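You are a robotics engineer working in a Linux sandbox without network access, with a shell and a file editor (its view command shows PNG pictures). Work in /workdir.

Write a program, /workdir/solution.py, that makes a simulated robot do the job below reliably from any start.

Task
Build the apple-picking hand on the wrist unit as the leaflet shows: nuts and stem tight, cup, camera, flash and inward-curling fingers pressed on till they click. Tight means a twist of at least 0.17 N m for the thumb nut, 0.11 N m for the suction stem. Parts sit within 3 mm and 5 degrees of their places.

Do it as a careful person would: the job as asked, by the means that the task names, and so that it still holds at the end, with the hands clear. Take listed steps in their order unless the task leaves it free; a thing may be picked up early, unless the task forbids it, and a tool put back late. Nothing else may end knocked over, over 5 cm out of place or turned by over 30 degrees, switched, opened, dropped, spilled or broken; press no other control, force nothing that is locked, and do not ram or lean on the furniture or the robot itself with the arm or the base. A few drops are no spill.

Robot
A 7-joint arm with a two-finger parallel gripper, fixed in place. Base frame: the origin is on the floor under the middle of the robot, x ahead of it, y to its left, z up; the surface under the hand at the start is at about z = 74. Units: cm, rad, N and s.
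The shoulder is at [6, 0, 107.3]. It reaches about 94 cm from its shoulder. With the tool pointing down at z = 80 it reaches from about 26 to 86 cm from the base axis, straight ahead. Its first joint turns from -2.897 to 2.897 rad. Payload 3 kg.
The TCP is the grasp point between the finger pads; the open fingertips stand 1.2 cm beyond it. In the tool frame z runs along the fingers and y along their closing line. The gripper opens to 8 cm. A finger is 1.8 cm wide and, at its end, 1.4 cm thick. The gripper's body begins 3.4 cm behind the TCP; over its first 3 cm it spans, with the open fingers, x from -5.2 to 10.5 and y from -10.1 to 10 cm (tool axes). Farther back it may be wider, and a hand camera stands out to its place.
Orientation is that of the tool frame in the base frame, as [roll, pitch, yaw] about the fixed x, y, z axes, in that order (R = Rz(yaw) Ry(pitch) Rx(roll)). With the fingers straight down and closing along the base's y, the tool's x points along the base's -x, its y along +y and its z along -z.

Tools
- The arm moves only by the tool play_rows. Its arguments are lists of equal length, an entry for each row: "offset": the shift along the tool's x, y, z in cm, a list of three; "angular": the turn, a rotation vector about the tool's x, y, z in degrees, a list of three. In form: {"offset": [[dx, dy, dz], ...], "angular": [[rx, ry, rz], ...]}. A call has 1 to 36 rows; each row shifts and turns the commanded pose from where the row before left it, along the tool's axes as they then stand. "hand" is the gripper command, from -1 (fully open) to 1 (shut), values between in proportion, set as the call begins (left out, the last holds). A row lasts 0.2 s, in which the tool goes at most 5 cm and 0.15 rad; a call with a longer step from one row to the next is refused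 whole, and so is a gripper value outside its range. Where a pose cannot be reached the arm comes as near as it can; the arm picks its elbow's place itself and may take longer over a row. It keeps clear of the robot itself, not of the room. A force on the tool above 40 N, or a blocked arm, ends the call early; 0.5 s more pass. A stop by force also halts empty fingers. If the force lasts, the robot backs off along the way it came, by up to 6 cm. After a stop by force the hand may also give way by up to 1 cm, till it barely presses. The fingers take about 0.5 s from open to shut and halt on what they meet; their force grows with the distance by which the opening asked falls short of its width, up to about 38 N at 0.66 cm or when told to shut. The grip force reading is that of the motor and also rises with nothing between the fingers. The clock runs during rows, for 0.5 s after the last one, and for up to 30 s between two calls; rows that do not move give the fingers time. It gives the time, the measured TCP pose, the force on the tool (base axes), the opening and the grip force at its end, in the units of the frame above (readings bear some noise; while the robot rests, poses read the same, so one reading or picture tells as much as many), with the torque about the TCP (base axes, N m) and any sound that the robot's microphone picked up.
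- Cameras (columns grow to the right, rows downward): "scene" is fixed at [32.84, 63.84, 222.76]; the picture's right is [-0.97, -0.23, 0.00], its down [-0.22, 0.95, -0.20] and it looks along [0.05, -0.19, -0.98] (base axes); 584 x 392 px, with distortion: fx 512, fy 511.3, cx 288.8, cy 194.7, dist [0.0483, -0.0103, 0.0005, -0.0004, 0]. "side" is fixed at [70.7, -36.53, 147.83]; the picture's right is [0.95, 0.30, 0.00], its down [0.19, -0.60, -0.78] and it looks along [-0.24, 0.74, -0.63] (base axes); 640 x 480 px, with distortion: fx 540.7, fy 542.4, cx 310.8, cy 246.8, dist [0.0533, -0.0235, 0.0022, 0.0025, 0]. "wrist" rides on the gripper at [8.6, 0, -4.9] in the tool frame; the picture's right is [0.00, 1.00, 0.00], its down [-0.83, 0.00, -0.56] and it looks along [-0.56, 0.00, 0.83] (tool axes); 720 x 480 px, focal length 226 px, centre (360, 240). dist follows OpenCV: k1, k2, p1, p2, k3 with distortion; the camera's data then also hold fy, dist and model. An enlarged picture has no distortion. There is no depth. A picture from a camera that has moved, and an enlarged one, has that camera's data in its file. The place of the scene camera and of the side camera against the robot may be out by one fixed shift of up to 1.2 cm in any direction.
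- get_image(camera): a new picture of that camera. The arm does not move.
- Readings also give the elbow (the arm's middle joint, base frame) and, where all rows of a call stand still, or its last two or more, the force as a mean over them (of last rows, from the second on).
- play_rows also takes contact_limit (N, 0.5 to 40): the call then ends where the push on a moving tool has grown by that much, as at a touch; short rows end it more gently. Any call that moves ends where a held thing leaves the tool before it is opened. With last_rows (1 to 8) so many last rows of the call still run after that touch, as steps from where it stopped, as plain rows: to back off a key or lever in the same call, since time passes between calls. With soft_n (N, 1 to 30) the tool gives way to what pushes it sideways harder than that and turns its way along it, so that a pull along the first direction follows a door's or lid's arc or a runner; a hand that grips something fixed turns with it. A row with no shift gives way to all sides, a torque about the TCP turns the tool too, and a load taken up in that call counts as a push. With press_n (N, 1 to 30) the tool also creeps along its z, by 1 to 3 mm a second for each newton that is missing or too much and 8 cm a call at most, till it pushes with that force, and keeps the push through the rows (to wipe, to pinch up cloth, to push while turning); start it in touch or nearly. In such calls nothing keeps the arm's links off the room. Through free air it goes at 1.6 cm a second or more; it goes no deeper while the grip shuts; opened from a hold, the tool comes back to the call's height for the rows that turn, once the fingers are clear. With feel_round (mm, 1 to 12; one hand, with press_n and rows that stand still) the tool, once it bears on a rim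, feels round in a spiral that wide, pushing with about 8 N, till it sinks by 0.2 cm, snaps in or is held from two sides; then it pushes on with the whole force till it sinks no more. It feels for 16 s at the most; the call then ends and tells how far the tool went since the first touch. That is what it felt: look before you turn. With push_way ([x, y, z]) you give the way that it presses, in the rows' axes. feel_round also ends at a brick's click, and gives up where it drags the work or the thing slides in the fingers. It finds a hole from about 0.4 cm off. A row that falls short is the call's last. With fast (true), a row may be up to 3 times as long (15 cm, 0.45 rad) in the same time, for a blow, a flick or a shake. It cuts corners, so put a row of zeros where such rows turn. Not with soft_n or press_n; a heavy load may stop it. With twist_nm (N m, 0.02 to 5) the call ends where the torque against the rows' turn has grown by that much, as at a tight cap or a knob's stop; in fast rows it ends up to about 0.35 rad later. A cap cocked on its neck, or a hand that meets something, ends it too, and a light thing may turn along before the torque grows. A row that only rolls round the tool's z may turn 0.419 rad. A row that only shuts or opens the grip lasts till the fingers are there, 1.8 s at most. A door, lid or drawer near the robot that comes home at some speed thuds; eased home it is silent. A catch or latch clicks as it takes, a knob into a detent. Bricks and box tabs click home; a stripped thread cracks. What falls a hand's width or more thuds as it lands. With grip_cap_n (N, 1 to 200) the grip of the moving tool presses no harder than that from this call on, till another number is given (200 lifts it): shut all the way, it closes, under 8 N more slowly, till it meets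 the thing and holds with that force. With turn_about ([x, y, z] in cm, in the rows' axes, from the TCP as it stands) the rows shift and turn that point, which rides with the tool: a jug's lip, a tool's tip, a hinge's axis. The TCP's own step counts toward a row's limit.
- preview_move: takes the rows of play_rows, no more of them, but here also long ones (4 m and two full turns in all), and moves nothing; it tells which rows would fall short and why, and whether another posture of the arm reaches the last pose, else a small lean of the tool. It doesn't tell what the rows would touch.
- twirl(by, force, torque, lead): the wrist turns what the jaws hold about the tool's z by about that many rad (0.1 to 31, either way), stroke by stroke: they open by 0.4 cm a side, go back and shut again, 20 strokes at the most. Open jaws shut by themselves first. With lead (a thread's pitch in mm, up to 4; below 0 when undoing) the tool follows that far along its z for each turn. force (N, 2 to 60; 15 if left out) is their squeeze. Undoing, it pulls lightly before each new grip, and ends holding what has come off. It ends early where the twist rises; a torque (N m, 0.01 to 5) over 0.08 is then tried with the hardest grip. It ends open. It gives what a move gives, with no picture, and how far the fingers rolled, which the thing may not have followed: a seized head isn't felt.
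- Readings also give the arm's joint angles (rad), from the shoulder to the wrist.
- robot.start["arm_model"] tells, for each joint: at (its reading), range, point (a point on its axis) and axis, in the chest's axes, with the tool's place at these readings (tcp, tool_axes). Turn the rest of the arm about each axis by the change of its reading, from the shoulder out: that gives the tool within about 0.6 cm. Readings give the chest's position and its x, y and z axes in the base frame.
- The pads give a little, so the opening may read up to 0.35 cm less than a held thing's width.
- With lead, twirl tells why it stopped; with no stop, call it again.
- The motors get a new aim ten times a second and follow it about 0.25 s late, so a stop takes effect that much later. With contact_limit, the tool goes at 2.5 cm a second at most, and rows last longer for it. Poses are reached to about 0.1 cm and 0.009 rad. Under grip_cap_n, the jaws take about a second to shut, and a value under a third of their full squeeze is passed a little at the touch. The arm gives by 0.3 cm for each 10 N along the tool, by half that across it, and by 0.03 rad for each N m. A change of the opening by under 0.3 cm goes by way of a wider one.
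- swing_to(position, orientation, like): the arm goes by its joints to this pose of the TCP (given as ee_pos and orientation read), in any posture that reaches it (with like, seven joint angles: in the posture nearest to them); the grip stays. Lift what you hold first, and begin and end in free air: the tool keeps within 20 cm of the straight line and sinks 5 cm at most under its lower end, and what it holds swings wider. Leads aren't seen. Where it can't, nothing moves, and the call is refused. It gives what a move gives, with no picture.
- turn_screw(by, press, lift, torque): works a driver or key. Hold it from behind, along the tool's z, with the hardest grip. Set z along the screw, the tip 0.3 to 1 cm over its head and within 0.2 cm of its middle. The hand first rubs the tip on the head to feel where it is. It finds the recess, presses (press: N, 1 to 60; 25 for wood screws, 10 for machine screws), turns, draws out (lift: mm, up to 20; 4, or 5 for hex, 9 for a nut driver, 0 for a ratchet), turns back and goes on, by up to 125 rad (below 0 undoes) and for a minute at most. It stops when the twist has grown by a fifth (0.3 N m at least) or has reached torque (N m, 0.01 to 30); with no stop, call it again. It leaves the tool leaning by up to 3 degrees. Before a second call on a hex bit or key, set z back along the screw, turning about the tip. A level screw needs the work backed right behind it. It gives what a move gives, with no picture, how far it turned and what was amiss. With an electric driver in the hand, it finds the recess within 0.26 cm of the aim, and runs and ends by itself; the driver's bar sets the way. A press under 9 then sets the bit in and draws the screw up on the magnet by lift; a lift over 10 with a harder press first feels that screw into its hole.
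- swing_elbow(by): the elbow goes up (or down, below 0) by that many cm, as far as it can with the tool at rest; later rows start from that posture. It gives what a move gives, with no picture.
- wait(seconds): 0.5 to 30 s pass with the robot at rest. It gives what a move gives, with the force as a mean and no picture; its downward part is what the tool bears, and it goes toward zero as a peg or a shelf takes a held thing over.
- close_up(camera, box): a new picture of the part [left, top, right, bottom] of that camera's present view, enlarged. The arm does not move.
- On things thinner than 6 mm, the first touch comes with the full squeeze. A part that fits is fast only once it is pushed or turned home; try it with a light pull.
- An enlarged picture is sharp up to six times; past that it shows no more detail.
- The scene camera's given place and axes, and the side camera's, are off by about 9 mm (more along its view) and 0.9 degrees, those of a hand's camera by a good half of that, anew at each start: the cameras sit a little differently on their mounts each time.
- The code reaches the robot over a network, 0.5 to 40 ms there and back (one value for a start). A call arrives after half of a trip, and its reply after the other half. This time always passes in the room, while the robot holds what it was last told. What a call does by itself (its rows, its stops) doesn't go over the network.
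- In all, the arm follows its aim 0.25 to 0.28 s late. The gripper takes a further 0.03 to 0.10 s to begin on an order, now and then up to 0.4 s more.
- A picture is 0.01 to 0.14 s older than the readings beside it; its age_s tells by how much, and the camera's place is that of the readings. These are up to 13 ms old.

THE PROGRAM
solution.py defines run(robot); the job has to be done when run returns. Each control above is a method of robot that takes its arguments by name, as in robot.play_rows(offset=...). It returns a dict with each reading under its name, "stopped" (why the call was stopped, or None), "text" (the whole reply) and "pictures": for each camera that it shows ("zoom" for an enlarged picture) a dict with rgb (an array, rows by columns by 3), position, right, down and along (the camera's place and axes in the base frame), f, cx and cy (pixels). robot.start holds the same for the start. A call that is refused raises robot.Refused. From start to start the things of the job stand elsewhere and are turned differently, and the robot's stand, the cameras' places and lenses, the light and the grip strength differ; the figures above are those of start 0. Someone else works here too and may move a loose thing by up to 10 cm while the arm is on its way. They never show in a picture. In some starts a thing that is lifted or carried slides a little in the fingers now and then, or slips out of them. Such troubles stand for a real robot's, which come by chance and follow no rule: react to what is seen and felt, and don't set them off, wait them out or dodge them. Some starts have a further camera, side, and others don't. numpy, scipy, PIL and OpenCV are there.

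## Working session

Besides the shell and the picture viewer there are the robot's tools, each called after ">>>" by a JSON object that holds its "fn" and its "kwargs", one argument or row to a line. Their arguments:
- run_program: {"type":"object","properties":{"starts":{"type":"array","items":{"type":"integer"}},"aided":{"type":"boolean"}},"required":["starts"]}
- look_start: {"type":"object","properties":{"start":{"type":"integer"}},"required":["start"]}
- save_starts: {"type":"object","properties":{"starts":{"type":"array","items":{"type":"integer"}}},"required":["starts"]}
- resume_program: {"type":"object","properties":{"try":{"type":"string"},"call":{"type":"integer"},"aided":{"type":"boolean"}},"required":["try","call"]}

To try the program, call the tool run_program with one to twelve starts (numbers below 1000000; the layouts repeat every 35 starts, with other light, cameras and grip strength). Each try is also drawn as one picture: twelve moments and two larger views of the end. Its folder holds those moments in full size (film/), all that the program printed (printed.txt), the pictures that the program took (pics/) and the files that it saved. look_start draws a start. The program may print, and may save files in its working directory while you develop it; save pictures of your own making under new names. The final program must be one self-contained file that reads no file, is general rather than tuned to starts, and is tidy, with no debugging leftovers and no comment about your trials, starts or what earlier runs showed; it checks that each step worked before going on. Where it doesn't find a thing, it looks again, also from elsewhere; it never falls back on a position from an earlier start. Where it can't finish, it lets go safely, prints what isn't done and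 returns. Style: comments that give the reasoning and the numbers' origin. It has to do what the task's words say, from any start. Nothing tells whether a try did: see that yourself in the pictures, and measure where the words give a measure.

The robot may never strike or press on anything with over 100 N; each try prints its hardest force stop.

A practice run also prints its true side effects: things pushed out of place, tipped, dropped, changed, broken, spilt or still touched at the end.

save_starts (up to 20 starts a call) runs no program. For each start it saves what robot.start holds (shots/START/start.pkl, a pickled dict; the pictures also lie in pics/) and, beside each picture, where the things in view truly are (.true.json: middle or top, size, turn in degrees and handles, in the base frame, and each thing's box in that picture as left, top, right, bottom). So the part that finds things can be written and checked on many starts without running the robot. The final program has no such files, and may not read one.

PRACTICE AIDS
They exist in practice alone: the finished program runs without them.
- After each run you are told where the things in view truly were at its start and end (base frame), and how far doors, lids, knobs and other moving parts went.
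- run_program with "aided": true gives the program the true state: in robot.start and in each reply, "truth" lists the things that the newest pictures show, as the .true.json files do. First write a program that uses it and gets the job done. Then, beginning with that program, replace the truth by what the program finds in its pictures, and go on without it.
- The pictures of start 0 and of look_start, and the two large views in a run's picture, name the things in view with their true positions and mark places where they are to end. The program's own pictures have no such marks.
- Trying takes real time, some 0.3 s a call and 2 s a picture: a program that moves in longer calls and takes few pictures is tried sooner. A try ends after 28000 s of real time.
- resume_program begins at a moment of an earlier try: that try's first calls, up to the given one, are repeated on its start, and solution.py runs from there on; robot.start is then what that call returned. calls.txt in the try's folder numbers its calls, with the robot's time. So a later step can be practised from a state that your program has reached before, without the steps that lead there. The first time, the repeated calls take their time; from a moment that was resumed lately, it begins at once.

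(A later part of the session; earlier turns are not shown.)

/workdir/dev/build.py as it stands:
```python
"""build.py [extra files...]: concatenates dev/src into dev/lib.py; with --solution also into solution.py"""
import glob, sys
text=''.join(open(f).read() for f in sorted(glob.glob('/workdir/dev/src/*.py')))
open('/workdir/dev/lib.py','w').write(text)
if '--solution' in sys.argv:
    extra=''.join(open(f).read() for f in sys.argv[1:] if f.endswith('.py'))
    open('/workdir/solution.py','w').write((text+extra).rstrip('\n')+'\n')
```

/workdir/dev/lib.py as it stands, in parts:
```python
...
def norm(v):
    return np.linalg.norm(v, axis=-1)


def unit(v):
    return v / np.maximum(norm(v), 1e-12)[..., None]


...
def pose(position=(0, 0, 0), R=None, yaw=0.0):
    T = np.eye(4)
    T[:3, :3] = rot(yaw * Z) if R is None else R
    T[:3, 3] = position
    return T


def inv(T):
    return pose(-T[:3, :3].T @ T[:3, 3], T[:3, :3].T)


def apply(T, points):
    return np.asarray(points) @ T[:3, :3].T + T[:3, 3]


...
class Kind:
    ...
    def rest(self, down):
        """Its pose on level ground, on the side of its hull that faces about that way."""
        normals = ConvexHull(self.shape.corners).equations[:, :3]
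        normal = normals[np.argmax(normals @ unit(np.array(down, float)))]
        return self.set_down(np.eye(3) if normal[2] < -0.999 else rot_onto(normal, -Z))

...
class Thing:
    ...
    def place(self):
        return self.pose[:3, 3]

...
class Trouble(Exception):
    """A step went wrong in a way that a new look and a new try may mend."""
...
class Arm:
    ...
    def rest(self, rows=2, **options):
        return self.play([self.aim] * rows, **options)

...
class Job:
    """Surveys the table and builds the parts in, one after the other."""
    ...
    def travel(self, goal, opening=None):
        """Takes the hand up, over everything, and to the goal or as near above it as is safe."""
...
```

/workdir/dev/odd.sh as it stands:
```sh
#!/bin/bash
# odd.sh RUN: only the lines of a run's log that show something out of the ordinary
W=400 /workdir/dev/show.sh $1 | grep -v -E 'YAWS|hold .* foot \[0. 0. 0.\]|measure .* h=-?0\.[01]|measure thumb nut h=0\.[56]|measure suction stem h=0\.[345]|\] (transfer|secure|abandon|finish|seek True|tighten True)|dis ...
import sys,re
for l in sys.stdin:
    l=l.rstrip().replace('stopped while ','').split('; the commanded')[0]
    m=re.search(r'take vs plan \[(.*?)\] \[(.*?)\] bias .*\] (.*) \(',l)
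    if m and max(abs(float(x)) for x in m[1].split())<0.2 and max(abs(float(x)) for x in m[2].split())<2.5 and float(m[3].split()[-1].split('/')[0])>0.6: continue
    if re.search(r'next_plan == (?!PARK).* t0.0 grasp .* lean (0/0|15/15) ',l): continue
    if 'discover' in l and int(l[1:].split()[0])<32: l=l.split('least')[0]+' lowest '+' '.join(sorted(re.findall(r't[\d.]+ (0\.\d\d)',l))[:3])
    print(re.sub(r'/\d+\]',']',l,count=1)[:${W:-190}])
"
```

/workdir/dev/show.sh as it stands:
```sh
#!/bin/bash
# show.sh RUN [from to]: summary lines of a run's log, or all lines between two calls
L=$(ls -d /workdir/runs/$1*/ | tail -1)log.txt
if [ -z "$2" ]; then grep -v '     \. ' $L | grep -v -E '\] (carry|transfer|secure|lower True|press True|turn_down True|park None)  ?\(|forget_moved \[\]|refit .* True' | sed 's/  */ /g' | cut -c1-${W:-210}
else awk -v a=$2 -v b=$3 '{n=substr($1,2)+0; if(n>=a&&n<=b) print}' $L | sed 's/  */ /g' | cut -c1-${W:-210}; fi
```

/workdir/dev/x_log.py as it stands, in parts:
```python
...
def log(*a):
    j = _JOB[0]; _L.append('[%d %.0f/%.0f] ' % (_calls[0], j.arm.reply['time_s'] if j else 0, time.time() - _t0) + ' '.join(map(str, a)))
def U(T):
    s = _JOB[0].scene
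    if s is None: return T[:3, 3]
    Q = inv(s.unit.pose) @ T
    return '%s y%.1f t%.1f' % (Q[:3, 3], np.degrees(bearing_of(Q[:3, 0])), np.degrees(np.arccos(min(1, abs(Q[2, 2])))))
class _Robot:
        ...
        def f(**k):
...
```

>>> {"fn": "run_program", "kwargs": {
  "starts": [4,5,7,8,9,12]
}}

```text
start 4: the program ran to its end; ended at 1222 s after 860 calls; force stops 0; side effects: none; picture: runs/016_start4/film.png
truly, at the start (base frame, cm): drive gear middle [80.1, 5.8, 74.8], turned 86.0 degrees; knuckle block middle [51.4, 24.5, 75.9], turned -146.0 degrees; knuckle block middle [68.3, 15.3, 75.9], turned -36.0 degrees; knuckle block middle [78.6, 31.6, 75.9], turned -96.0 degrees; three-armed cover middle [79.5, -14.4, 75.1], turned -86.0 degrees; thumb nut middle [60.5, -30.0, 75.2], turned -169.0 degrees; thumb nut middle [74.5, -47.3, 75.2], turned 123.0 degrees; thumb nut middle [55.4, -20.4, 75.2], turned 156.0 degrees; suction stem middle [55.4, 19.4, 75.6], turned 38.0 degrees; suction cup middle [52.0, 8.7, 75.4], turned 100.0 degrees; fruit camera middle [55.8, 0.0, 75.6], turned -85.0 degrees; flash head middle [67.0, -25.9, 75.6], turned -107.0 degrees; curved finger middle [51.5, -6.7, 79.4], turned 121.0 degrees; curved finger middle [80.8, -43.8, 79.4], turned 83.0 degrees; curved finger middle [83.5, -23.1, 79.4], turned 70.0 degrees
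truly, at the end (base frame, cm): drive gear middle [68.0, -5.0, 80.6], turned 45.0 degrees; knuckle block middle [66.2, -1.9, 81.7], turned 120.0 degrees; knuckle block middle [71.8, -5.0, 81.7], turned 0.0 degrees; knuckle block middle [66.1, -8.4, 81.7], turned -120.0 degrees; three-armed cover middle [68.7, -3.9, 82.5], turned 150.0 degrees; thumb nut middle [70.4, -0.8, 83.3], turned -171.0 degrees; thumb nut middle [63.2, -5.0, 83.3], turned 171.0 degrees; thumb nut middle [70.4, -9.2, 83.3], turned 156.0 degrees; suction stem middle [68.0, -5.0, 85.3], turned 8.0 degrees; suction cup middle [68.0, -5.0, 87.4], turned 84.0 degrees; fruit camera middle [68.0, 4.7, 80.3], turned -90.0 degrees; flash head middle [68.0, -14.7, 80.2], turned -61.0 degrees; curved finger middle [72.6, -5.0, 87.6], turned -2.0 degrees; curved finger middle [65.7, -9.1, 87.6], turned -120.0 degrees; curved finger middle [65.8, -1.2, 87.6], turned 117.0 degrees
The hand is built.
robot 1222 s, real 1963 s, cpu 130 s, 860 calls, 109 pictures

start 5: the program ran to its end; ended at 1012 s after 681 calls; force stops 0; side effects: none; picture: runs/016_start5/film.png
truly, at the start (base frame, cm): drive gear middle [38.6, 23.6, 74.8], turned -121.0 degrees; knuckle block middle [19.0, 70.9, 75.9], turned -116.0 degrees; knuckle block middle [6.5, 56.2, 75.9], turned -131.0 degrees; knuckle block middle [23.7, 73.8, 75.9], turned -7.0 degrees; three-armed cover middle [31.4, 61.0, 75.1], turned 37.0 degrees; thumb nut middle [19.7, 42.3, 75.2], turned 123.0 degrees; thumb nut middle [34.4, 32.0, 75.2], turned -175.0 degrees; thumb nut middle [79.3, 29.6, 75.2], turned -163.0 degrees; suction stem middle [20.6, 55.0, 75.6], turned -25.0 degrees; suction cup middle [11.9, 64.4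, 75.4], turned -52.0 degrees; fruit camera middle [24.7, 50.1, 75.6], turned 133.0 degrees; flash head middle [59.1, 33.1, 75.6], turned 24.0 degrees; curved finger middle [68.6, 45.9, 79.4], turned 142.0 degrees; curved finger middle [45.3, 58.1, 79.4], turned -2.0 degrees; curved finger middle [67.5, 19.8, 79.4], turned 171.0 degrees
truly, at the end (base frame, cm): drive gear middle [41.0, 48.1, 80.6], turned -120.0 degrees; knuckle block middle [37.3, 49.1, 81.7], turned 165.0 degrees; knuckle block middle [42.0, 44.4, 81.7], turned -75.0 degrees; knuckle block middle [43.5, 50.7, 81.7], turned 45.0 degrees; three-armed cover middle [40.2, 47.3, 82.5], turned -45.0 degrees; thumb nut middle [39.8, 52.7, 83.3], turned 58.0 degrees; thumb nut middle [45.7, 46.8, 83.3], turned 157.0 degrees; thumb nut middle [37.6, 44.7, 83.3], turned -167.0 degrees; suction stem middle [41.0, 48.1, 85.3], turned -71.0 degrees; suction cup middle [41.0, 48.1, 87.4], turned -82.0 degrees; fruit camera middle [34.2, 54.9, 80.3], turned -45.0 degrees; flash head middle [47.9, 41.2, 80.2], turned 54.0 degrees; curved finger middle [36.5, 49.3, 87.6], turned 165.0 degrees; curved finger middle [44.1, 51.2, 87.6], turned 46.0 degrees; curved finger middle [42.2, 43.6, 87.6], turned -73.0 degrees; hand leaflet middle [50.7, 73.1, 87.3], turned -44.0 degrees
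The hand is built.
robot 1012 s, real 1594 s, cpu 115 s, 681 calls, 98 pictures

start 7: the program ran to its end; ended at 1042 s after 702 calls; force stops 0; side effects: none; picture: runs/016_start7/film.png
truly, at the start (base frame, cm): drive gear middle [55.1, 51.4, 74.8], turned 104.0 degrees; knuckle block middle [49.2, 17.4, 75.9], turned 58.0 degrees; knuckle block middle [29.2, 52.2, 75.9], turned -36.0 degrees; knuckle block middle [34.5, 29.9, 75.9], turned 63.0 degrees; three-armed cover middle [36.5, 62.3, 75.1], turned -51.0 degrees; thumb nut middle [70.4, 2.8, 75.2], turned 55.0 degrees; thumb nut middle [42.9, 20.4, 75.2], turned 110.0 degrees; thumb nut middle [70.3, 10.5, 75.2], turned -137.0 degrees; suction stem middle [36.2, 43.3, 75.6], turned 84.0 degrees; suction cup middle [17.1, 57.5, 75.4], turned 127.0 degrees; fruit camera middle [40.0, 37.5, 75.6], turned 32.0 degrees; flash head middle [52.2, 8.9, 75.6], turned 166.0 degrees; curved finger middle [66.3, 29.7, 79.4], turned -69.0 degrees; curved finger middle [87.5, 4.9, 79.4], turned 163.0 degrees; curved finger middle [69.7, 33.4, 79.4], turned 135.0 degrees
truly, at the end (base frame, cm): drive gear middle [55.2, 34.0, 80.6], turned 89.0 degrees; knuckle block middle [51.5, 34.9, 81.7], turned 165.0 degrees; knuckle block middle [56.2, 30.2, 81.7], turned -75.0 degrees; knuckle block middle [57.9, 36.6, 81.7], turned 45.0 degrees; three-armed cover middle [54.3, 33.0, 82.5], turned -45.0 degrees; thumb nut middle [51.8, 30.5, 83.3], turned 43.0 degrees; thumb nut middle [59.8, 32.7, 83.3], turned 107.0 degrees; thumb nut middle [53.9, 38.6, 83.3], turned -152.0 degrees; suction stem middle [55.2, 33.9, 85.3], turned 59.0 degrees; suction cup middle [55.2, 33.9, 87.4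], turned 83.0 degrees; fruit camera middle [48.3, 40.8, 80.3], turned -45.0 degrees; flash head middle [62.0, 27.1, 80.2], turned 106.0 degrees; curved finger middle [58.4, 37.2, 87.6], turned 44.0 degrees; curved finger middle [56.4, 29.4, 87.6], turned -75.0 degrees; curved finger middle [50.8, 35.1, 87.6], turned 164.0 degrees
knuckle block: a knuckle block had to be found again
The hand is built.
robot 1042 s, real 1616 s, cpu 113 s, 702 calls, 104 pictures

start 8: the program ran to its end; ended at 1074 s after 714 calls; force stops 0; side effects: none; picture: runs/016_start8/film.png
truly, at the start (base frame, cm): drive gear middle [6.4, 47.5, 74.8], turned 50.0 degrees; knuckle block middle [18.9, 50.3, 75.9], turned -151.0 degrees; knuckle block middle [21.3, 33.8, 75.9], turned 87.0 degrees; knuckle block middle [36.0, 32.8, 75.9], turned -8.0 degrees; three-armed cover middle [38.4, 46.6, 75.1], turned 141.0 degrees; thumb nut middle [48.9, 20.0, 75.2], turned 171.0 degrees; thumb nut middle [70.8, 29.9, 75.2], turned -66.0 degrees; thumb nut middle [60.5, 20.8, 75.2], turned 95.0 degrees; suction stem middle [28.1, 51.3, 75.6], turned -178.0 degrees; suction cup middle [33.3, 23.6, 75.4], turned 26.0 degrees; fruit camera middle [43.8, 24.2, 75.6], turned -5.0 degrees; flash head middle [67.0, 11.5, 75.6], turned 51.0 degrees; curved finger middle [89.0, 19.5, 79.4], turned -177.0 degrees; curved finger middle [51.3, 8.7, 79.4], turned -52.0 degrees; curved finger middle [61.2, 13.7, 79.4], turned -137.0 degrees
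truly, at the end (base frame, cm): drive gear middle [51.6, 30.4, 80.6], turned -10.0 degrees; knuckle block middle [52.7, 26.7, 81.7], turned -75.0 degrees; knuckle block middle [47.9, 31.4, 81.7], turned 165.0 degrees; knuckle block middle [54.2, 32.9, 81.7], turned 45.0 degrees; three-armed cover middle [52.8, 30.0, 82.5], turned 74.0 degrees; thumb nut middle [56.3, 29.2, 83.3], turned 170.0 degrees; thumb nut middle [48.2, 27.0, 83.3], turned -109.0 degrees; thumb nut middle [50.4, 35.0, 83.3], turned 7.0 degrees; suction stem middle [51.6, 30.4, 85.3], turned 152.0 degrees; suction cup middle [51.6, 30.4, 87.4], turned 71.0 degrees; fruit camera middle [44.8, 37.3, 80.3], turned 136.0 degrees; flash head middle [58.5, 23.5, 80.2], turned -144.0 degrees; curved finger middle [52.9, 25.9, 87.6], turned -74.0 degrees; curved finger middle [47.1, 31.6, 87.6], turned 165.0 degrees; curved finger middle [54.8, 33.5, 87.6], turned 46.0 degrees
The hand is built.
robot 1074 s, real 1751 s, cpu 148 s, 714 calls, 104 pictures

start 9: the program ran to its end; ended at 1690 s after 1333 calls; force stops 0; side effects: none; picture: runs/016_start9/film.png
truly, at the start (base frame, cm): drive gear middle [36.5, 51.7, 74.8], turned 141.0 degrees; knuckle block middle [29.9, 51.8, 75.9], turned -142.0 degrees; knuckle block middle [30.3, 36.5, 75.9], turned -35.0 degrees; knuckle block middle [43.6, 52.9, 75.9], turned -152.0 degrees; three-armed cover middle [20.8, 57.2, 75.1], turned -9.0 degrees; thumb nut middle [36.6, 28.4, 75.2], turned 148.0 degrees; thumb nut middle [69.4, 3.2, 75.2], turned 13.0 degrees; thumb nut middle [82.5, 7.5, 75.2], turned -105.0 degrees; suction stem middle [27.3, 27.8, 75.6], turned 122.0 degrees; suction cup middle [18.9, 34.7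, 75.4], turned -1.0 degrees; fruit camera middle [73.6, 9.6, 75.6], turned -19.0 degrees; flash head middle [54.7, 15.3, 75.6], turned -158.0 degrees; curved finger middle [46.5, 21.2, 79.4], turned 8.0 degrees; curved finger middle [70.5, 14.8, 79.4], turned 167.0 degrees; curved finger middle [70.9, 34.7, 79.4], turned -50.0 degrees
truly, at the end (base frame, cm): drive gear middle [48.0, 33.9, 80.6], turned 111.0 degrees; knuckle block middle [49.1, 30.2, 81.7], turned -75.0 degrees; knuckle block middle [50.6, 36.5, 81.7], turned 45.0 degrees; knuckle block middle [44.4, 35.0, 81.7], turned 165.0 degrees; three-armed cover middle [47.3, 33.1, 82.5], turned -45.0 degrees; thumb nut middle [52.7, 32.7, 83.3], turned -156.0 degrees; thumb nut middle [46.8, 38.6, 83.3], turned 12.0 degrees; thumb nut middle [44.7, 30.5, 83.3], turned -121.0 degrees; suction stem middle [48.1, 33.9, 85.3], turned 174.0 degrees; suction cup middle [48.1, 33.9, 87.4], turned 28.0 degrees; fruit camera middle [41.2, 40.8, 80.3], turned 135.0 degrees; flash head middle [54.9, 27.1, 80.2], turned -98.0 degrees; curved finger middle [51.2, 37.1, 87.6], turned 46.0 degrees; curved finger middle [49.3, 29.5, 87.6], turned -75.0 degrees; curved finger middle [43.6, 35.2, 87.6], turned 165.0 degrees
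The hand is built.
robot 1690 s, real 2843 s, cpu 132 s, 1333 calls, 101 pictures

start 12: the program ran to its end; ended at 1067 s after 704 calls; force stops 0; side effects: none; picture: runs/016_start12/film.png
truly, at the start (base frame, cm): drive gear middle [37.4, 70.9, 74.8], turned 91.0 degrees; knuckle block middle [61.3, 51.2, 75.9], turned -88.0 degrees; knuckle block middle [51.8, 52.7, 75.9], turned -3.0 degrees; knuckle block middle [27.8, 40.8, 75.9], turned 97.0 degrees; three-armed cover middle [33.5, 48.5, 75.1], turned 49.0 degrees; thumb nut middle [66.4, 19.3, 75.2], turned -159.0 degrees; thumb nut middle [38.1, 37.1, 75.2], turned 80.0 degrees; thumb nut middle [82.6, 6.4, 75.2], turned -24.0 degrees; suction stem middle [15.3, 59.0, 75.6], turned 71.0 degrees; suction cup middle [35.3, 28.1, 75.4], turned -156.0 degrees; fruit camera middle [44.8, 18.0, 75.6], turned -62.0 degrees; flash head middle [62.1, 14.8, 75.6], turned 50.0 degrees; curved finger middle [84.2, 26.9, 79.4], turned -32.0 degrees; curved finger middle [75.8, 34.6, 79.4], turned 82.0 degrees; curved finger middle [73.8, 8.9, 79.4], turned -28.0 degrees
truly, at the end (base frame, cm): drive gear middle [51.6, 37.5, 80.6], turned 61.0 degrees; knuckle block middle [48.0, 38.5, 81.7], turned 166.0 degrees; knuckle block middle [54.3, 40.2, 81.7], turned 44.0 degrees; knuckle block middle [52.6, 33.8, 81.7], turned -75.0 degrees; three-armed cover middle [52.8, 37.1, 82.5], turned 75.0 degrees; thumb nut middle [50.4, 42.1, 83.3], turned -169.0 degrees; thumb nut middle [56.3, 36.2, 83.3], turned 114.0 degrees; thumb nut middle [48.2, 34.1, 83.3], turned -1.0 degrees; suction stem middle [51.6, 37.5, 85.3], turned 26.0 degrees; suction cup middle [51.6, 37.5, 87.4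], turned -155.0 degrees; fruit camera middle [44.8, 44.3, 80.3], turned 135.0 degrees; flash head middle [58.5, 30.6, 80.2], turned 95.0 degrees; curved finger middle [47.2, 38.7, 87.6], turned 166.0 degrees; curved finger middle [54.9, 40.7, 87.6], turned 44.0 degrees; curved finger middle [52.8, 33.0, 87.6], turned -75.0 degrees
The hand is built.
robot 1067 s, real 1689 s, cpu 123 s, 704 calls, 103 pictures
```

```bash
cd /workdir; for s in 4 5 7 8 9 12; do echo "== $s"; W=170 dev/odd.sh 016_start$s; done; cat dev/tw.py
```

```text
== 4
[26 38] discover  lowest 0.72 0.79 0.80
[26 38] survey unit [68.04 -5.05 73.99] -90.02 mount [-0.76 -0.29 0.51] [ 2.85 -3.78 0.4 ] missing [] (81s)
[40 86] hold drive gear foot [-0.09 0. 0.41] turn [-0. -0.97 0. ] 0.42/1.0 0.69/1.0
[44 89] carry REPLAN drive gear from [-0.14 0.02 12.36] y119.7 t0.2 grasp [0.02 0.01 2.4 ] lean -1/1 cost 0.0+0.0+0.4 open 0.0 laden 0 to [0. 0. 6.2] y120.0 t0.0 (1s)
[96 163] hold knuckle block foot [-0.06 0. 0.08] turn [ 0. -1.45 0. ] 0.79/1.0 0.80/1.0
[353 484] tighten 0.20750000000000002 (0s)
[445 633] tighten 0.275 (0s)
[462 663] hold thumb nut foot [-0.04 0. 0.04] turn [-0. 0.14 -0. ] 0.67/1.0 0.79/1.0
[604 845] tighten 0.21250000000000002 (0s)
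[665 938] tighten 0.19250000000000003 (0s)
[695 981] next_plan == fruit camera from [ -4.96 -12.22 0. ] y-175.0 t0.0 grasp [-0.75 0. 3.3 ] lean 30/30 cost 0.4+3.2+2.3 open 5.9 laden 1 to [-9.7 0. 4.6] y0.0 t0.0 (1
[766 1078] next_plan == PARK curved finger from [18.1 15.52 0. ] y159.2 t0.0 grasp [0.89 0.64 5.63] lean 45/45 cost 2.3+5.4+3.1 open 2.6 laden 1 to [ 27. -15. 0.] y90.0 t
[800 1131] take vs plan [ 0.07 -0.01 0.02] [-0.01 -0. -2.78] bias [-0.03 0. 0.02] [-0. -0.02 0. ] 0.72/1.0 0.73/1.0 (1s)
[813 1151] next_plan == PARK curved finger from [38.83 12.8 0. ] y172.8 t0.0 grasp [0.89 0.64 5.63] lean 45/45 cost 2.3+5.1+3.3 open 2.6 laden 1 to [ 41.01 -14.98 0. ] y-
[823 1168] take vs plan [-0.26 0.09 0.17] [-3.77 -0.42 -3.77] bias [-0.09 0. 0.03] [ 0. -0.45 0. ] 0.70/0.8 0.74/0.8 (1s)
[827 1176] carry REPLAN PARK curved finger from [ 41.04 -14.97 1.85] y-149.9 t0.2 grasp [0.88 0.86 5.58] lean -1/45 cost 0.0+0.0+3.3 open 0.0 laden 0 to [ 41.01 -14.98 0.
== 5
[26 31] discover  lowest 0.69 0.74 0.74
[26 31] survey unit [41.08 48.04 73.97] -45.01 mount [0.08 0.02 0.19] [-10.9 -9.02 7.55] missing [] (80s)
[63 113] take vs plan [0.2 0.01 0.22] [-0. 0. 1.58] bias [ 0.04 -0. -0.04] [-0. 0.06 0. ] 0.74/1.0 0.75/1.0 (1s)
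[143 218] take vs plan [-0.21 0.02 0.02] [0. 0. 0.12] bias [ 0.1 -0. -0.07] [ 0. 0.55 -0.1 ] 0.72/0.8 0.76/0.8 (1s)
[252 382] tighten 0.23750000000000002 (0s)
[265 404] take vs plan [-0.34 0.02 0.03] [0. 0. 0.] bias [ 0.47 0. -0.24] [0. 3.5 0. ] 0.70/1.0 0.71/1.0 (1s)
[269 408] carry REPLAN thumb nut from [-4.06 2.57 11. ] y150.0 t0.3 grasp [-0.34 -0.02 1.83] lean -1/0 cost 0.0+0.0+0.0 open 0.0 laden 0 to [-4.16 2.4 8.63] y150.0 t0.0 (
[374 554] tighten 0.225 (0s)
[391 584] hold thumb nut foot [-0. -0. -0.04] turn [-0. -0.18 0. ] 0.59/1.0 0.73/1.0
[460 698] tighten 0.25 (0s)
[527 798] tighten 0.1825 (0s)
[591 890] take vs plan [-0.23 -0.02 0.08] [0. 0. 0.] bias [ 0.02 0. -0.03] [-0. -1.97 0. ] 0.74/1.0 0.78/1.0 (1s)
[653 971] measure curved finger h=0.25 [-4.04 -2.28 8.45] y-153.0 t0.0 d=[-0.01 0.05 0.25] 0.79/0.9 (0s)
== 7
[27 42] discover  lowest 0.73 0.76 0.78
[27 42] survey unit [55.16 33.87 73.99] -45.00 mount [ 0.16 -0.25 0.06] [ -8.03 -0.31 -14.52] missing [] (75s)
[54 113] refit knuckle block False [0. 0. 0.] 0.0 0.00/1.0
[61 125] discover least 0.58 block [ 5.14 -20.57 0. ] y102.8 t0.0 0.76 (1s)
[61 125] take TROUBLE a knuckle block had to be found again
[98 175] hold knuckle block foot [-0.21 0. -0.03] turn [-0. -4.73 -0. ] 0.79/1.0 0.74/1.0
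[102 179] carry REPLAN knuckle block from [-3.38 -1.84 8.87] y-150.0 t0.1 grasp [ 0.9 -0.02 2.62] lean -1/5 cost 0.0+0.0+1.1 open 0.0 laden 0 to [-3.29 -1.9 5.8 ] y-150.0
[294 435] tighten 0.2375 (0s)
[414 611] tighten 0.2275 (0s)
[509 758] tighten 0.23500000000000001 (0s)
[556 837] tighten 0.19000000000000003 (0s)
== 8
[27 41] discover  lowest 0.72 0.73 0.73
[27 41] discover  lowest 0.79
[27 41] survey unit [51.6 30.35 73.96] -45.02 mount [ 0.56 -0.09 -0.12] [-14.37 -3.73 0.78] missing [] (102s)
[143 232] hold three-armed cover foot [-0.09 0. -0.02] turn [ 0. 2.22 -0.56] 0.74/0.8 0.79/0.8
[167 265] hold thumb nut foot [-0.21 -0. 0.24] turn [ 0. -0.33 0. ] 0.72/1.0 0.71/1.0
[171 268] hold thumb nut foot [ 0.08 -0. -0.02] turn [-0. 0.42 -0. ] 0.71/1.0 0.73/1.0
[171 268] carry REPLAN thumb nut from [ 4.31 2.29 10.85] y150.2 t0.3 grasp [-0.23 -0. 2.61] lean -1/0 cost 0.0+0.0+0.1 open 0.0 laden 0 to [4.16 2.4 8.63] y150.0 t0.0 (1s
[262 402] tighten 0.29 (0s)
[367 561] tighten 0.265 (0s)
[466 716] tighten 0.245 (0s)
[543 825] tighten 0.2175 (0s)
[569 862] next_plan == PARK fruit camera from [-1.2 -9.93 0. ] y39.7 t0.0 grasp [0.39 0. 3.45] lean 15/15 cost 0.7+4.1+1.6 open 5.9 laden 1 to [-26.87 -16.98 0. ] y150.0 
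[700 1051] take vs plan [-0.32 -0.02 -0.11] [ 0.19 -0. 0.72] bias [ 0.03 -0. -0.03] [-0. 0.31 -0. ] 0.74/1.0 0.75/1.0 (1s)
[704 1059] carry REPLAN curved finger from [ 3.96 -2.44 10.94] y-29.9 t0.0 grasp [ 0.64 -0.01 9.79] lean -1/15 cost 0.0+0.0+1.6 open 0.0 laden 0 to [ 3.98 -2.32 8.2 ] y-3
== 9
[27 41] discover  lowest 0.72 0.75 0.77
[27 41] survey unit [48.13 33.95 74.02] -44.98 mount [-0.01 -0.02 0.52] [-1.14 -3.74 -5.33] missing [] (86s)
[331 480] tighten 0.18 (0s)
[333 488] turn_down False (1s)
[600 747] tighten 0.2075 (1s)
[779 969] tighten 0.20500000000000002 (0s)
[992 1238] tighten 0.19 (1s)
[994 1241] turn_down False (1s)
[1118 1362] tighten 0.22 (0s)
[1131 1384] take vs plan [ 0.1 -0.03 -0.32] [-0. -0. -0.] bias [ 0.06 0. -0.03] [ 0. 0.39 -0. ] 0.90/1.0 0.92/1.0 (1s)
[1135 1389] carry REPLAN suction stem from [ 0.06 0.05 12.29] y149.9 t0.1 grasp [0.25 0.03 1.74] lean -1/15 cost 0.0+0.0+1.6 open 0.0 laden 0 to [ 0. 0. 10.05] y150.0 t0.
[1171 1448] tighten 0.15000000000000002 (0s)
[1199 1487] next_plan == fruit camera from [35.3 0.77 0. ] y-153.6 t0.0 grasp [0. 0. 2.] lean 30/30 cost 0.0+5.1+2.3 open 5.1 laden 1 to [-9.7 0. 4.6] y180.0 t0.0 (3s)
[1224 1529] measure fruit camera h=0.25 [-9.79 -0.01 4.6 ] y-179.9 t0.0 d=[-0.07 0.05 0. ] 0.86/1.0 (0s)
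[1267 1586] hold curved finger foot [ 0.23 -0. 0.26] turn [-0. 0.09 0. ] 0.45/0.8 0.46/0.7 0.41/0.7 0.14/1.0 0.14/1.0 0.09/1.0 0.14/1.0 0.35/1.0 0.20/1.0 0.11/1.0 0.14/1.
[1271 1594] carry REPLAN curved finger from [-0.11 4.3 11.21] y89.8 t0.2 grasp [ 0.44 -0.02 11.18] lean -1/0 cost 0.0+0.0+0.1 open 0.0 laden 0 to [-0.05 4.41 8.2 ] y90.0 
[1296 1636] take vs plan [-0.36 -0.04 -0. ] [-0. -0. 0.02] bias [-0. -0. -0.06] [ 0. -1.01 0. ] 0.82/1.0 0.84/1.0 (1s)
[1300 1645] carry REPLAN curved finger from [-3.77 -2.41 11.06] y-149.6 t0.5 grasp [ 0.56 -0.04 9.4 ] lean -1/0 cost 0.0+0.0+0.2 open 0.0 laden 0 to [-3.9 -2.31 8.2 ] y-1
== 12
[27 43] discover  lowest 0.71 0.72 0.72
[27 43] survey unit [51.66 37.42 74.01] -45.03 mount [ 0.07 -0.22 -0.21] [5.25 0.4 8.2 ] missing [] (87s)
[49 110] next_plan == PARK knuckle block from [-10.7 10.86 0. ] y41.8 t0.0 grasp [0. 0.23 1.87] lean 15/5 cost 2.3+1.8+1.3 open 5.2 laden 1 to [-38.5 2.89 0.17] y75.0 t10
[141 240] measure knuckle block h=-0.29 [ 3.03 -1.83 5.8 ] y-30.3 t0.0 d=[-0.13 0.23 0. ] 0.73/0.7 (0s)
[156 261] hold three-armed cover foot [-0.04 -0. 0.03] turn [-0.01 2.01 -0.51] 0.74/0.8 0.77/0.8
[299 456] tighten 0.2225 (0s)
[398 612] tighten 0.2225 (0s)
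[490 759] tighten 0.2275 (0s)
[554 858] tighten 0.22999999999999998 (0s)
[594 917] hold fruit camera foot [ 0.02 0. -0.03] turn [ 0. 2.69 -0. ] 0.78/1.0 0.78/1.0
[666 1009] take vs plan [-0.13 0.02 -0.29] [-0.22 -0. 0.81] bias [ 0.03 -0. -0.02] [ 0. -0.15 -0. ] 0.87/1.0 0.87/1.0 (1s)
[670 1018] carry REPLAN curved finger from [-3.97 -2.39 11.1 ] y-149.9 t0.0 grasp [0.4 0.02 9.15] lean -1/15 cost 0.0+0.0+1.7 open 0.0 laden 0 to [-4.04 -2.3 8.2 ] y-150.
[703 1064] measure curved finger h=-0.26 [ 3.91 -2.32 8.2 ] y-29.8 t0.0 d=[ 0.07 -0.19 0. ] 0.85/1.0 (0s)
import re,sys,glob
for run in sys.argv[1:]:
    L=open(sorted(glob.glob(f'/workdir/runs/{run}*/log.txt'))[-1]).read().splitlines()
    out=[]; on=False
    for l in L:
        if 'offs=5' in l and 'grip=200' in l: on=True; out=[]; continue
        if on and '] tighten' in l:
            print(run,l.split(']')[1][:16],' '.join(out)[:int(330)]); on=False
        if on:
            m=re.search(r'Tz (-?[\d.]+)',l)
            if not m: continue
            v=int(round(float(m[1])*100))
            if ' wait ' in l: 
                w.append(v)
                if len(w)==4: out[-1]+='(%d)'%round(sum(w)/4)
            else: out.append(str(v)); w=[]
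```

```bash
cd /workdir && sed -i 's/\[:int(330)\]/[:int(900)]/' dev/tw.py && python3 dev/tw.py 016_start9 016_start4; grep -m3 "grip=200" runs/016_start9/log.txt | cut -c1-200; cat runs/016_start9/calls.txt | sed -n 1,3p | cut -c1-300
```

```text
016_start9  tighten 0.18 (0 0 6 12 9 13 10 15 15 29(7) 30(14) 28(10) 39(15) 48(14) 35(11) 29(10) 27(8) 26(3) 12 19 12 5 -9 18 35(12) 30(16) 29(12) 21(10) 23(10) 17 18 3 3 -9 23(4) 36(18) 31(13) 25(12) 24(7) 19 16 19 12 1 -4 31(8)
016_start9  tighten 0.2075  20(10) 16 20(6) 19 17 11 6 -16 15 31(18) 35(17) 26(14) 26(14) 24(8) 18 12 12 3 -6 14 34(18) 32(19) 30(13) 23(11) 9 20(2) 14 9 1 0 17 33(16) 14 20(8) 21(8) 17 20(5) 18 6 2 -4 24(6) 36(17) 33(16) 25(10) 19 20(5) 9 14 8 1 4 32(12) 38(21) 27(14) 33(20) 27(8) 16 19 14 9 -9 12 33(14) 32(16) 31(14) 25(15) 18 15 13 6 9 0 12 34(19) 31(15) 26(14) 26(10) 25(8) 14 10 6 5 -2 23(6) 41(20) 32(18) 26(14) 22(10) 22(5) 13 6 6
016_start9  tighten 0.20500 8 16 11 17 16 16 29(4) 31(13) 31(12) 29(18) 35(16) 39(14) 26(16) 33(14) 17 11 12 14 9 -4 13 31(20) 33(17) 27(14) 25(13) 17 17 11 6 2 -4 9 35(14) 34(16) 29(14) 30(12) 23(6) 8 10 10 3 -5 18 42(17) 36(16)
016_start9  tighten 0.19 (1 3 10 14 15 21(6) 15 30(10) 38(8) 40(19) 29(18) 34(14) 20(11) 32(16) 21(8) 20(10) 10 13 3 2 12 36(16) 31(17) 24(15) 30(12) 20(12) 16 16 8 11 -6 22(4) 35(13) 35(16) 29(17) 25(12) 22(8) 13 18 7 3 -3 16 39(17) 26(17) 28(18) 23(11) 23(2) 20(3) 7 6 3
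016_start9  tighten 0.22 (0 33(16) 23(9) 18 8 13 13 -6 10 30(13) 28(15) 26(20) 25(10) 26(8) 19 16 12 3 -2 22(-2) 20(13) 33(21) 28(14) 29(11) 22(14) 15 17 10 10 -6 18 29(19) 35(18) 27(10) 22(10) 16 17 11 11 11 -9 18 26(22)
016_start9  tighten 0.15000 12 15(12) 19(15)
016_start4  tighten 0.20750 -4 11 9 11 13 22(6) 26(10) 29(10) 36(11) 40(20) 40(13) 45(20) 38(21) 28(18) 23(14) 18 21(3) 8 10 6 -8 14 45(14) 43(19) 26(12) 29(9) 23(7) 22(4) 17 12 4 -4 2 35(19) 38(20) 30(15) 25(9) 19 21(4) 17 8 1 -7 17 35(20) 39(20)
016_start4  tighten 0.275 ( 8 4 12 14 23(3) 23(13) 31(11) 30(7) 29(11) 27(28)
016_start4  tighten 0.21250 10 7 19 24(12) 23(4) 31(12) 30(5) 22(12) 41(10) 37(18) 33(18) 35(12) 33(12) 22(10) 19 15 6 7 2 18 32(13) 44(15) 27(16) 25(8) 24(10) 19 14 14 3 -2 15 36(16) 33(21)
016_start4  tighten 0.19250 12 11 14(10) 15(13) 12 10 30(19)
[35 85/343]     . play offs=4 grip=200 hand=1.0 -> [-20.73   4.42   2.06] y-29.8 t0.0 F [0.08 0.   0.11] Tz 0.00 w 3.63 q7 -1.06    
[60 120/387]     . play offs=4 grip=200 hand=1.0 -> [-13.55 -10.79   2.66] y-169.7 t0.4 F [-0.19  0.02 -0.09] Tz 0.04 w 1.91 q7 0.98    
[89 171/462]     . play offs=4 grip=200 hand=1.0 -> [-16.89   9.45   2.66] y-106.5 t0.1 F [ 0.17 -0.2   0.14] Tz 0.01 w 1.94 q7 0.12    
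1 9.8 s play_rows
2 9.9 s close_up
3 10.0 s close_up
```

```bash
cd /workdir && cat > dev/x_drop.py <<'EOF'

# ---- practice only: lets go of chosen parts on their way, to try the recovery
_DROPS = %s
_done = set()
def _truth(j, name):
    r = j.arm.robot.get_image(camera='scene'); t = r.get('truth', []); t = t['things'] if isinstance(t, dict) else t
    return ['%%s y%%s t%%s' %% (apply(inv(j.scene.unit.pose), x['centre']), x['yaw'], x['tilt']) for x in t if x['name'] == name]
def _carry(self, plan, f=Job.carry):
    key = min(_DROPS, key=lambda k: norm(np.array(k) - self.scene.unit.place[:2])); n = len(self.built)
    if n in _DROPS[key] and n not in _done and plan.seat:
        _done.add(n); arm = self.arm; share = _DROPS[key][n]
        a, b = arm.at @ self.in_hand, plan.put.part
        T = pose((1 - share) * a[:3, 3] + share * b[:3, 3], (b if share > 0.5 else a)[:3, :3]) @ inv(self.in_hand)
        self.travel(T); arm.rest(4, opening=8.0); arm.rest(5, opening=0.0)
        log('DROPPED', plan.thing.kind.name, 'from', U(arm.at @ self.in_hand), 'to', _truth(self, plan.thing.kind.name))
        raise Trouble('dropped on purpose')
    return f(self, plan)
Job.carry = _carry
def _step2(self, seat, f=Job.step):
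    if not f(self, seat):
        log('GAVE UP', seat.kind.name, _truth(self, seat.kind.name)); self.built.append((seat, self.scene.unit))
    return True
Job.step = _step2
def _seek(self, kind, near=None, f=Job.seek):
    self.fails = getattr(self, 'fails', {}); k = (kind.name, len(self.built))
    if self.fails.get(k, 0) >= 1: return False
    r = f(self, kind, near); self.fails[k] = self.fails.get(k, 0) + (not r); return r
Job.seek = _seek
EOF
python3 - <<'EOF'
D={(50.3,44.4):{0:0.5,2:0.0,5:0.3,9:0.6,12:0.0},
   (63,-9.8):{1:0.6,4:0.4,8:0.5,10:0.0,13:0.5},
   (45.4,-44.7):{0:0.0,3:0.4,7:0.7,11:0.5,14:0.6},
   (71.4,-3.5):{2:0.3,6:0.0,9:0.0,10:0.6,12:0.3},
   (54.5,35.2):{1:0.0,4:0.0,8:0.0,11:0.0,13:0.7},
   (61.9,40.8):{3:0.7,5:0.5,9:0.4,10:0.3,14:0.0}}
open('/tmp/x_drop.py','w').write(open('/workdir/dev/x_drop.py').read()%repr(D))
EOF
python3 dev/build.py --solution dev/x_log.py /tmp/x_drop.py && python3 -c "import solution"
```

```text
(no output)
```

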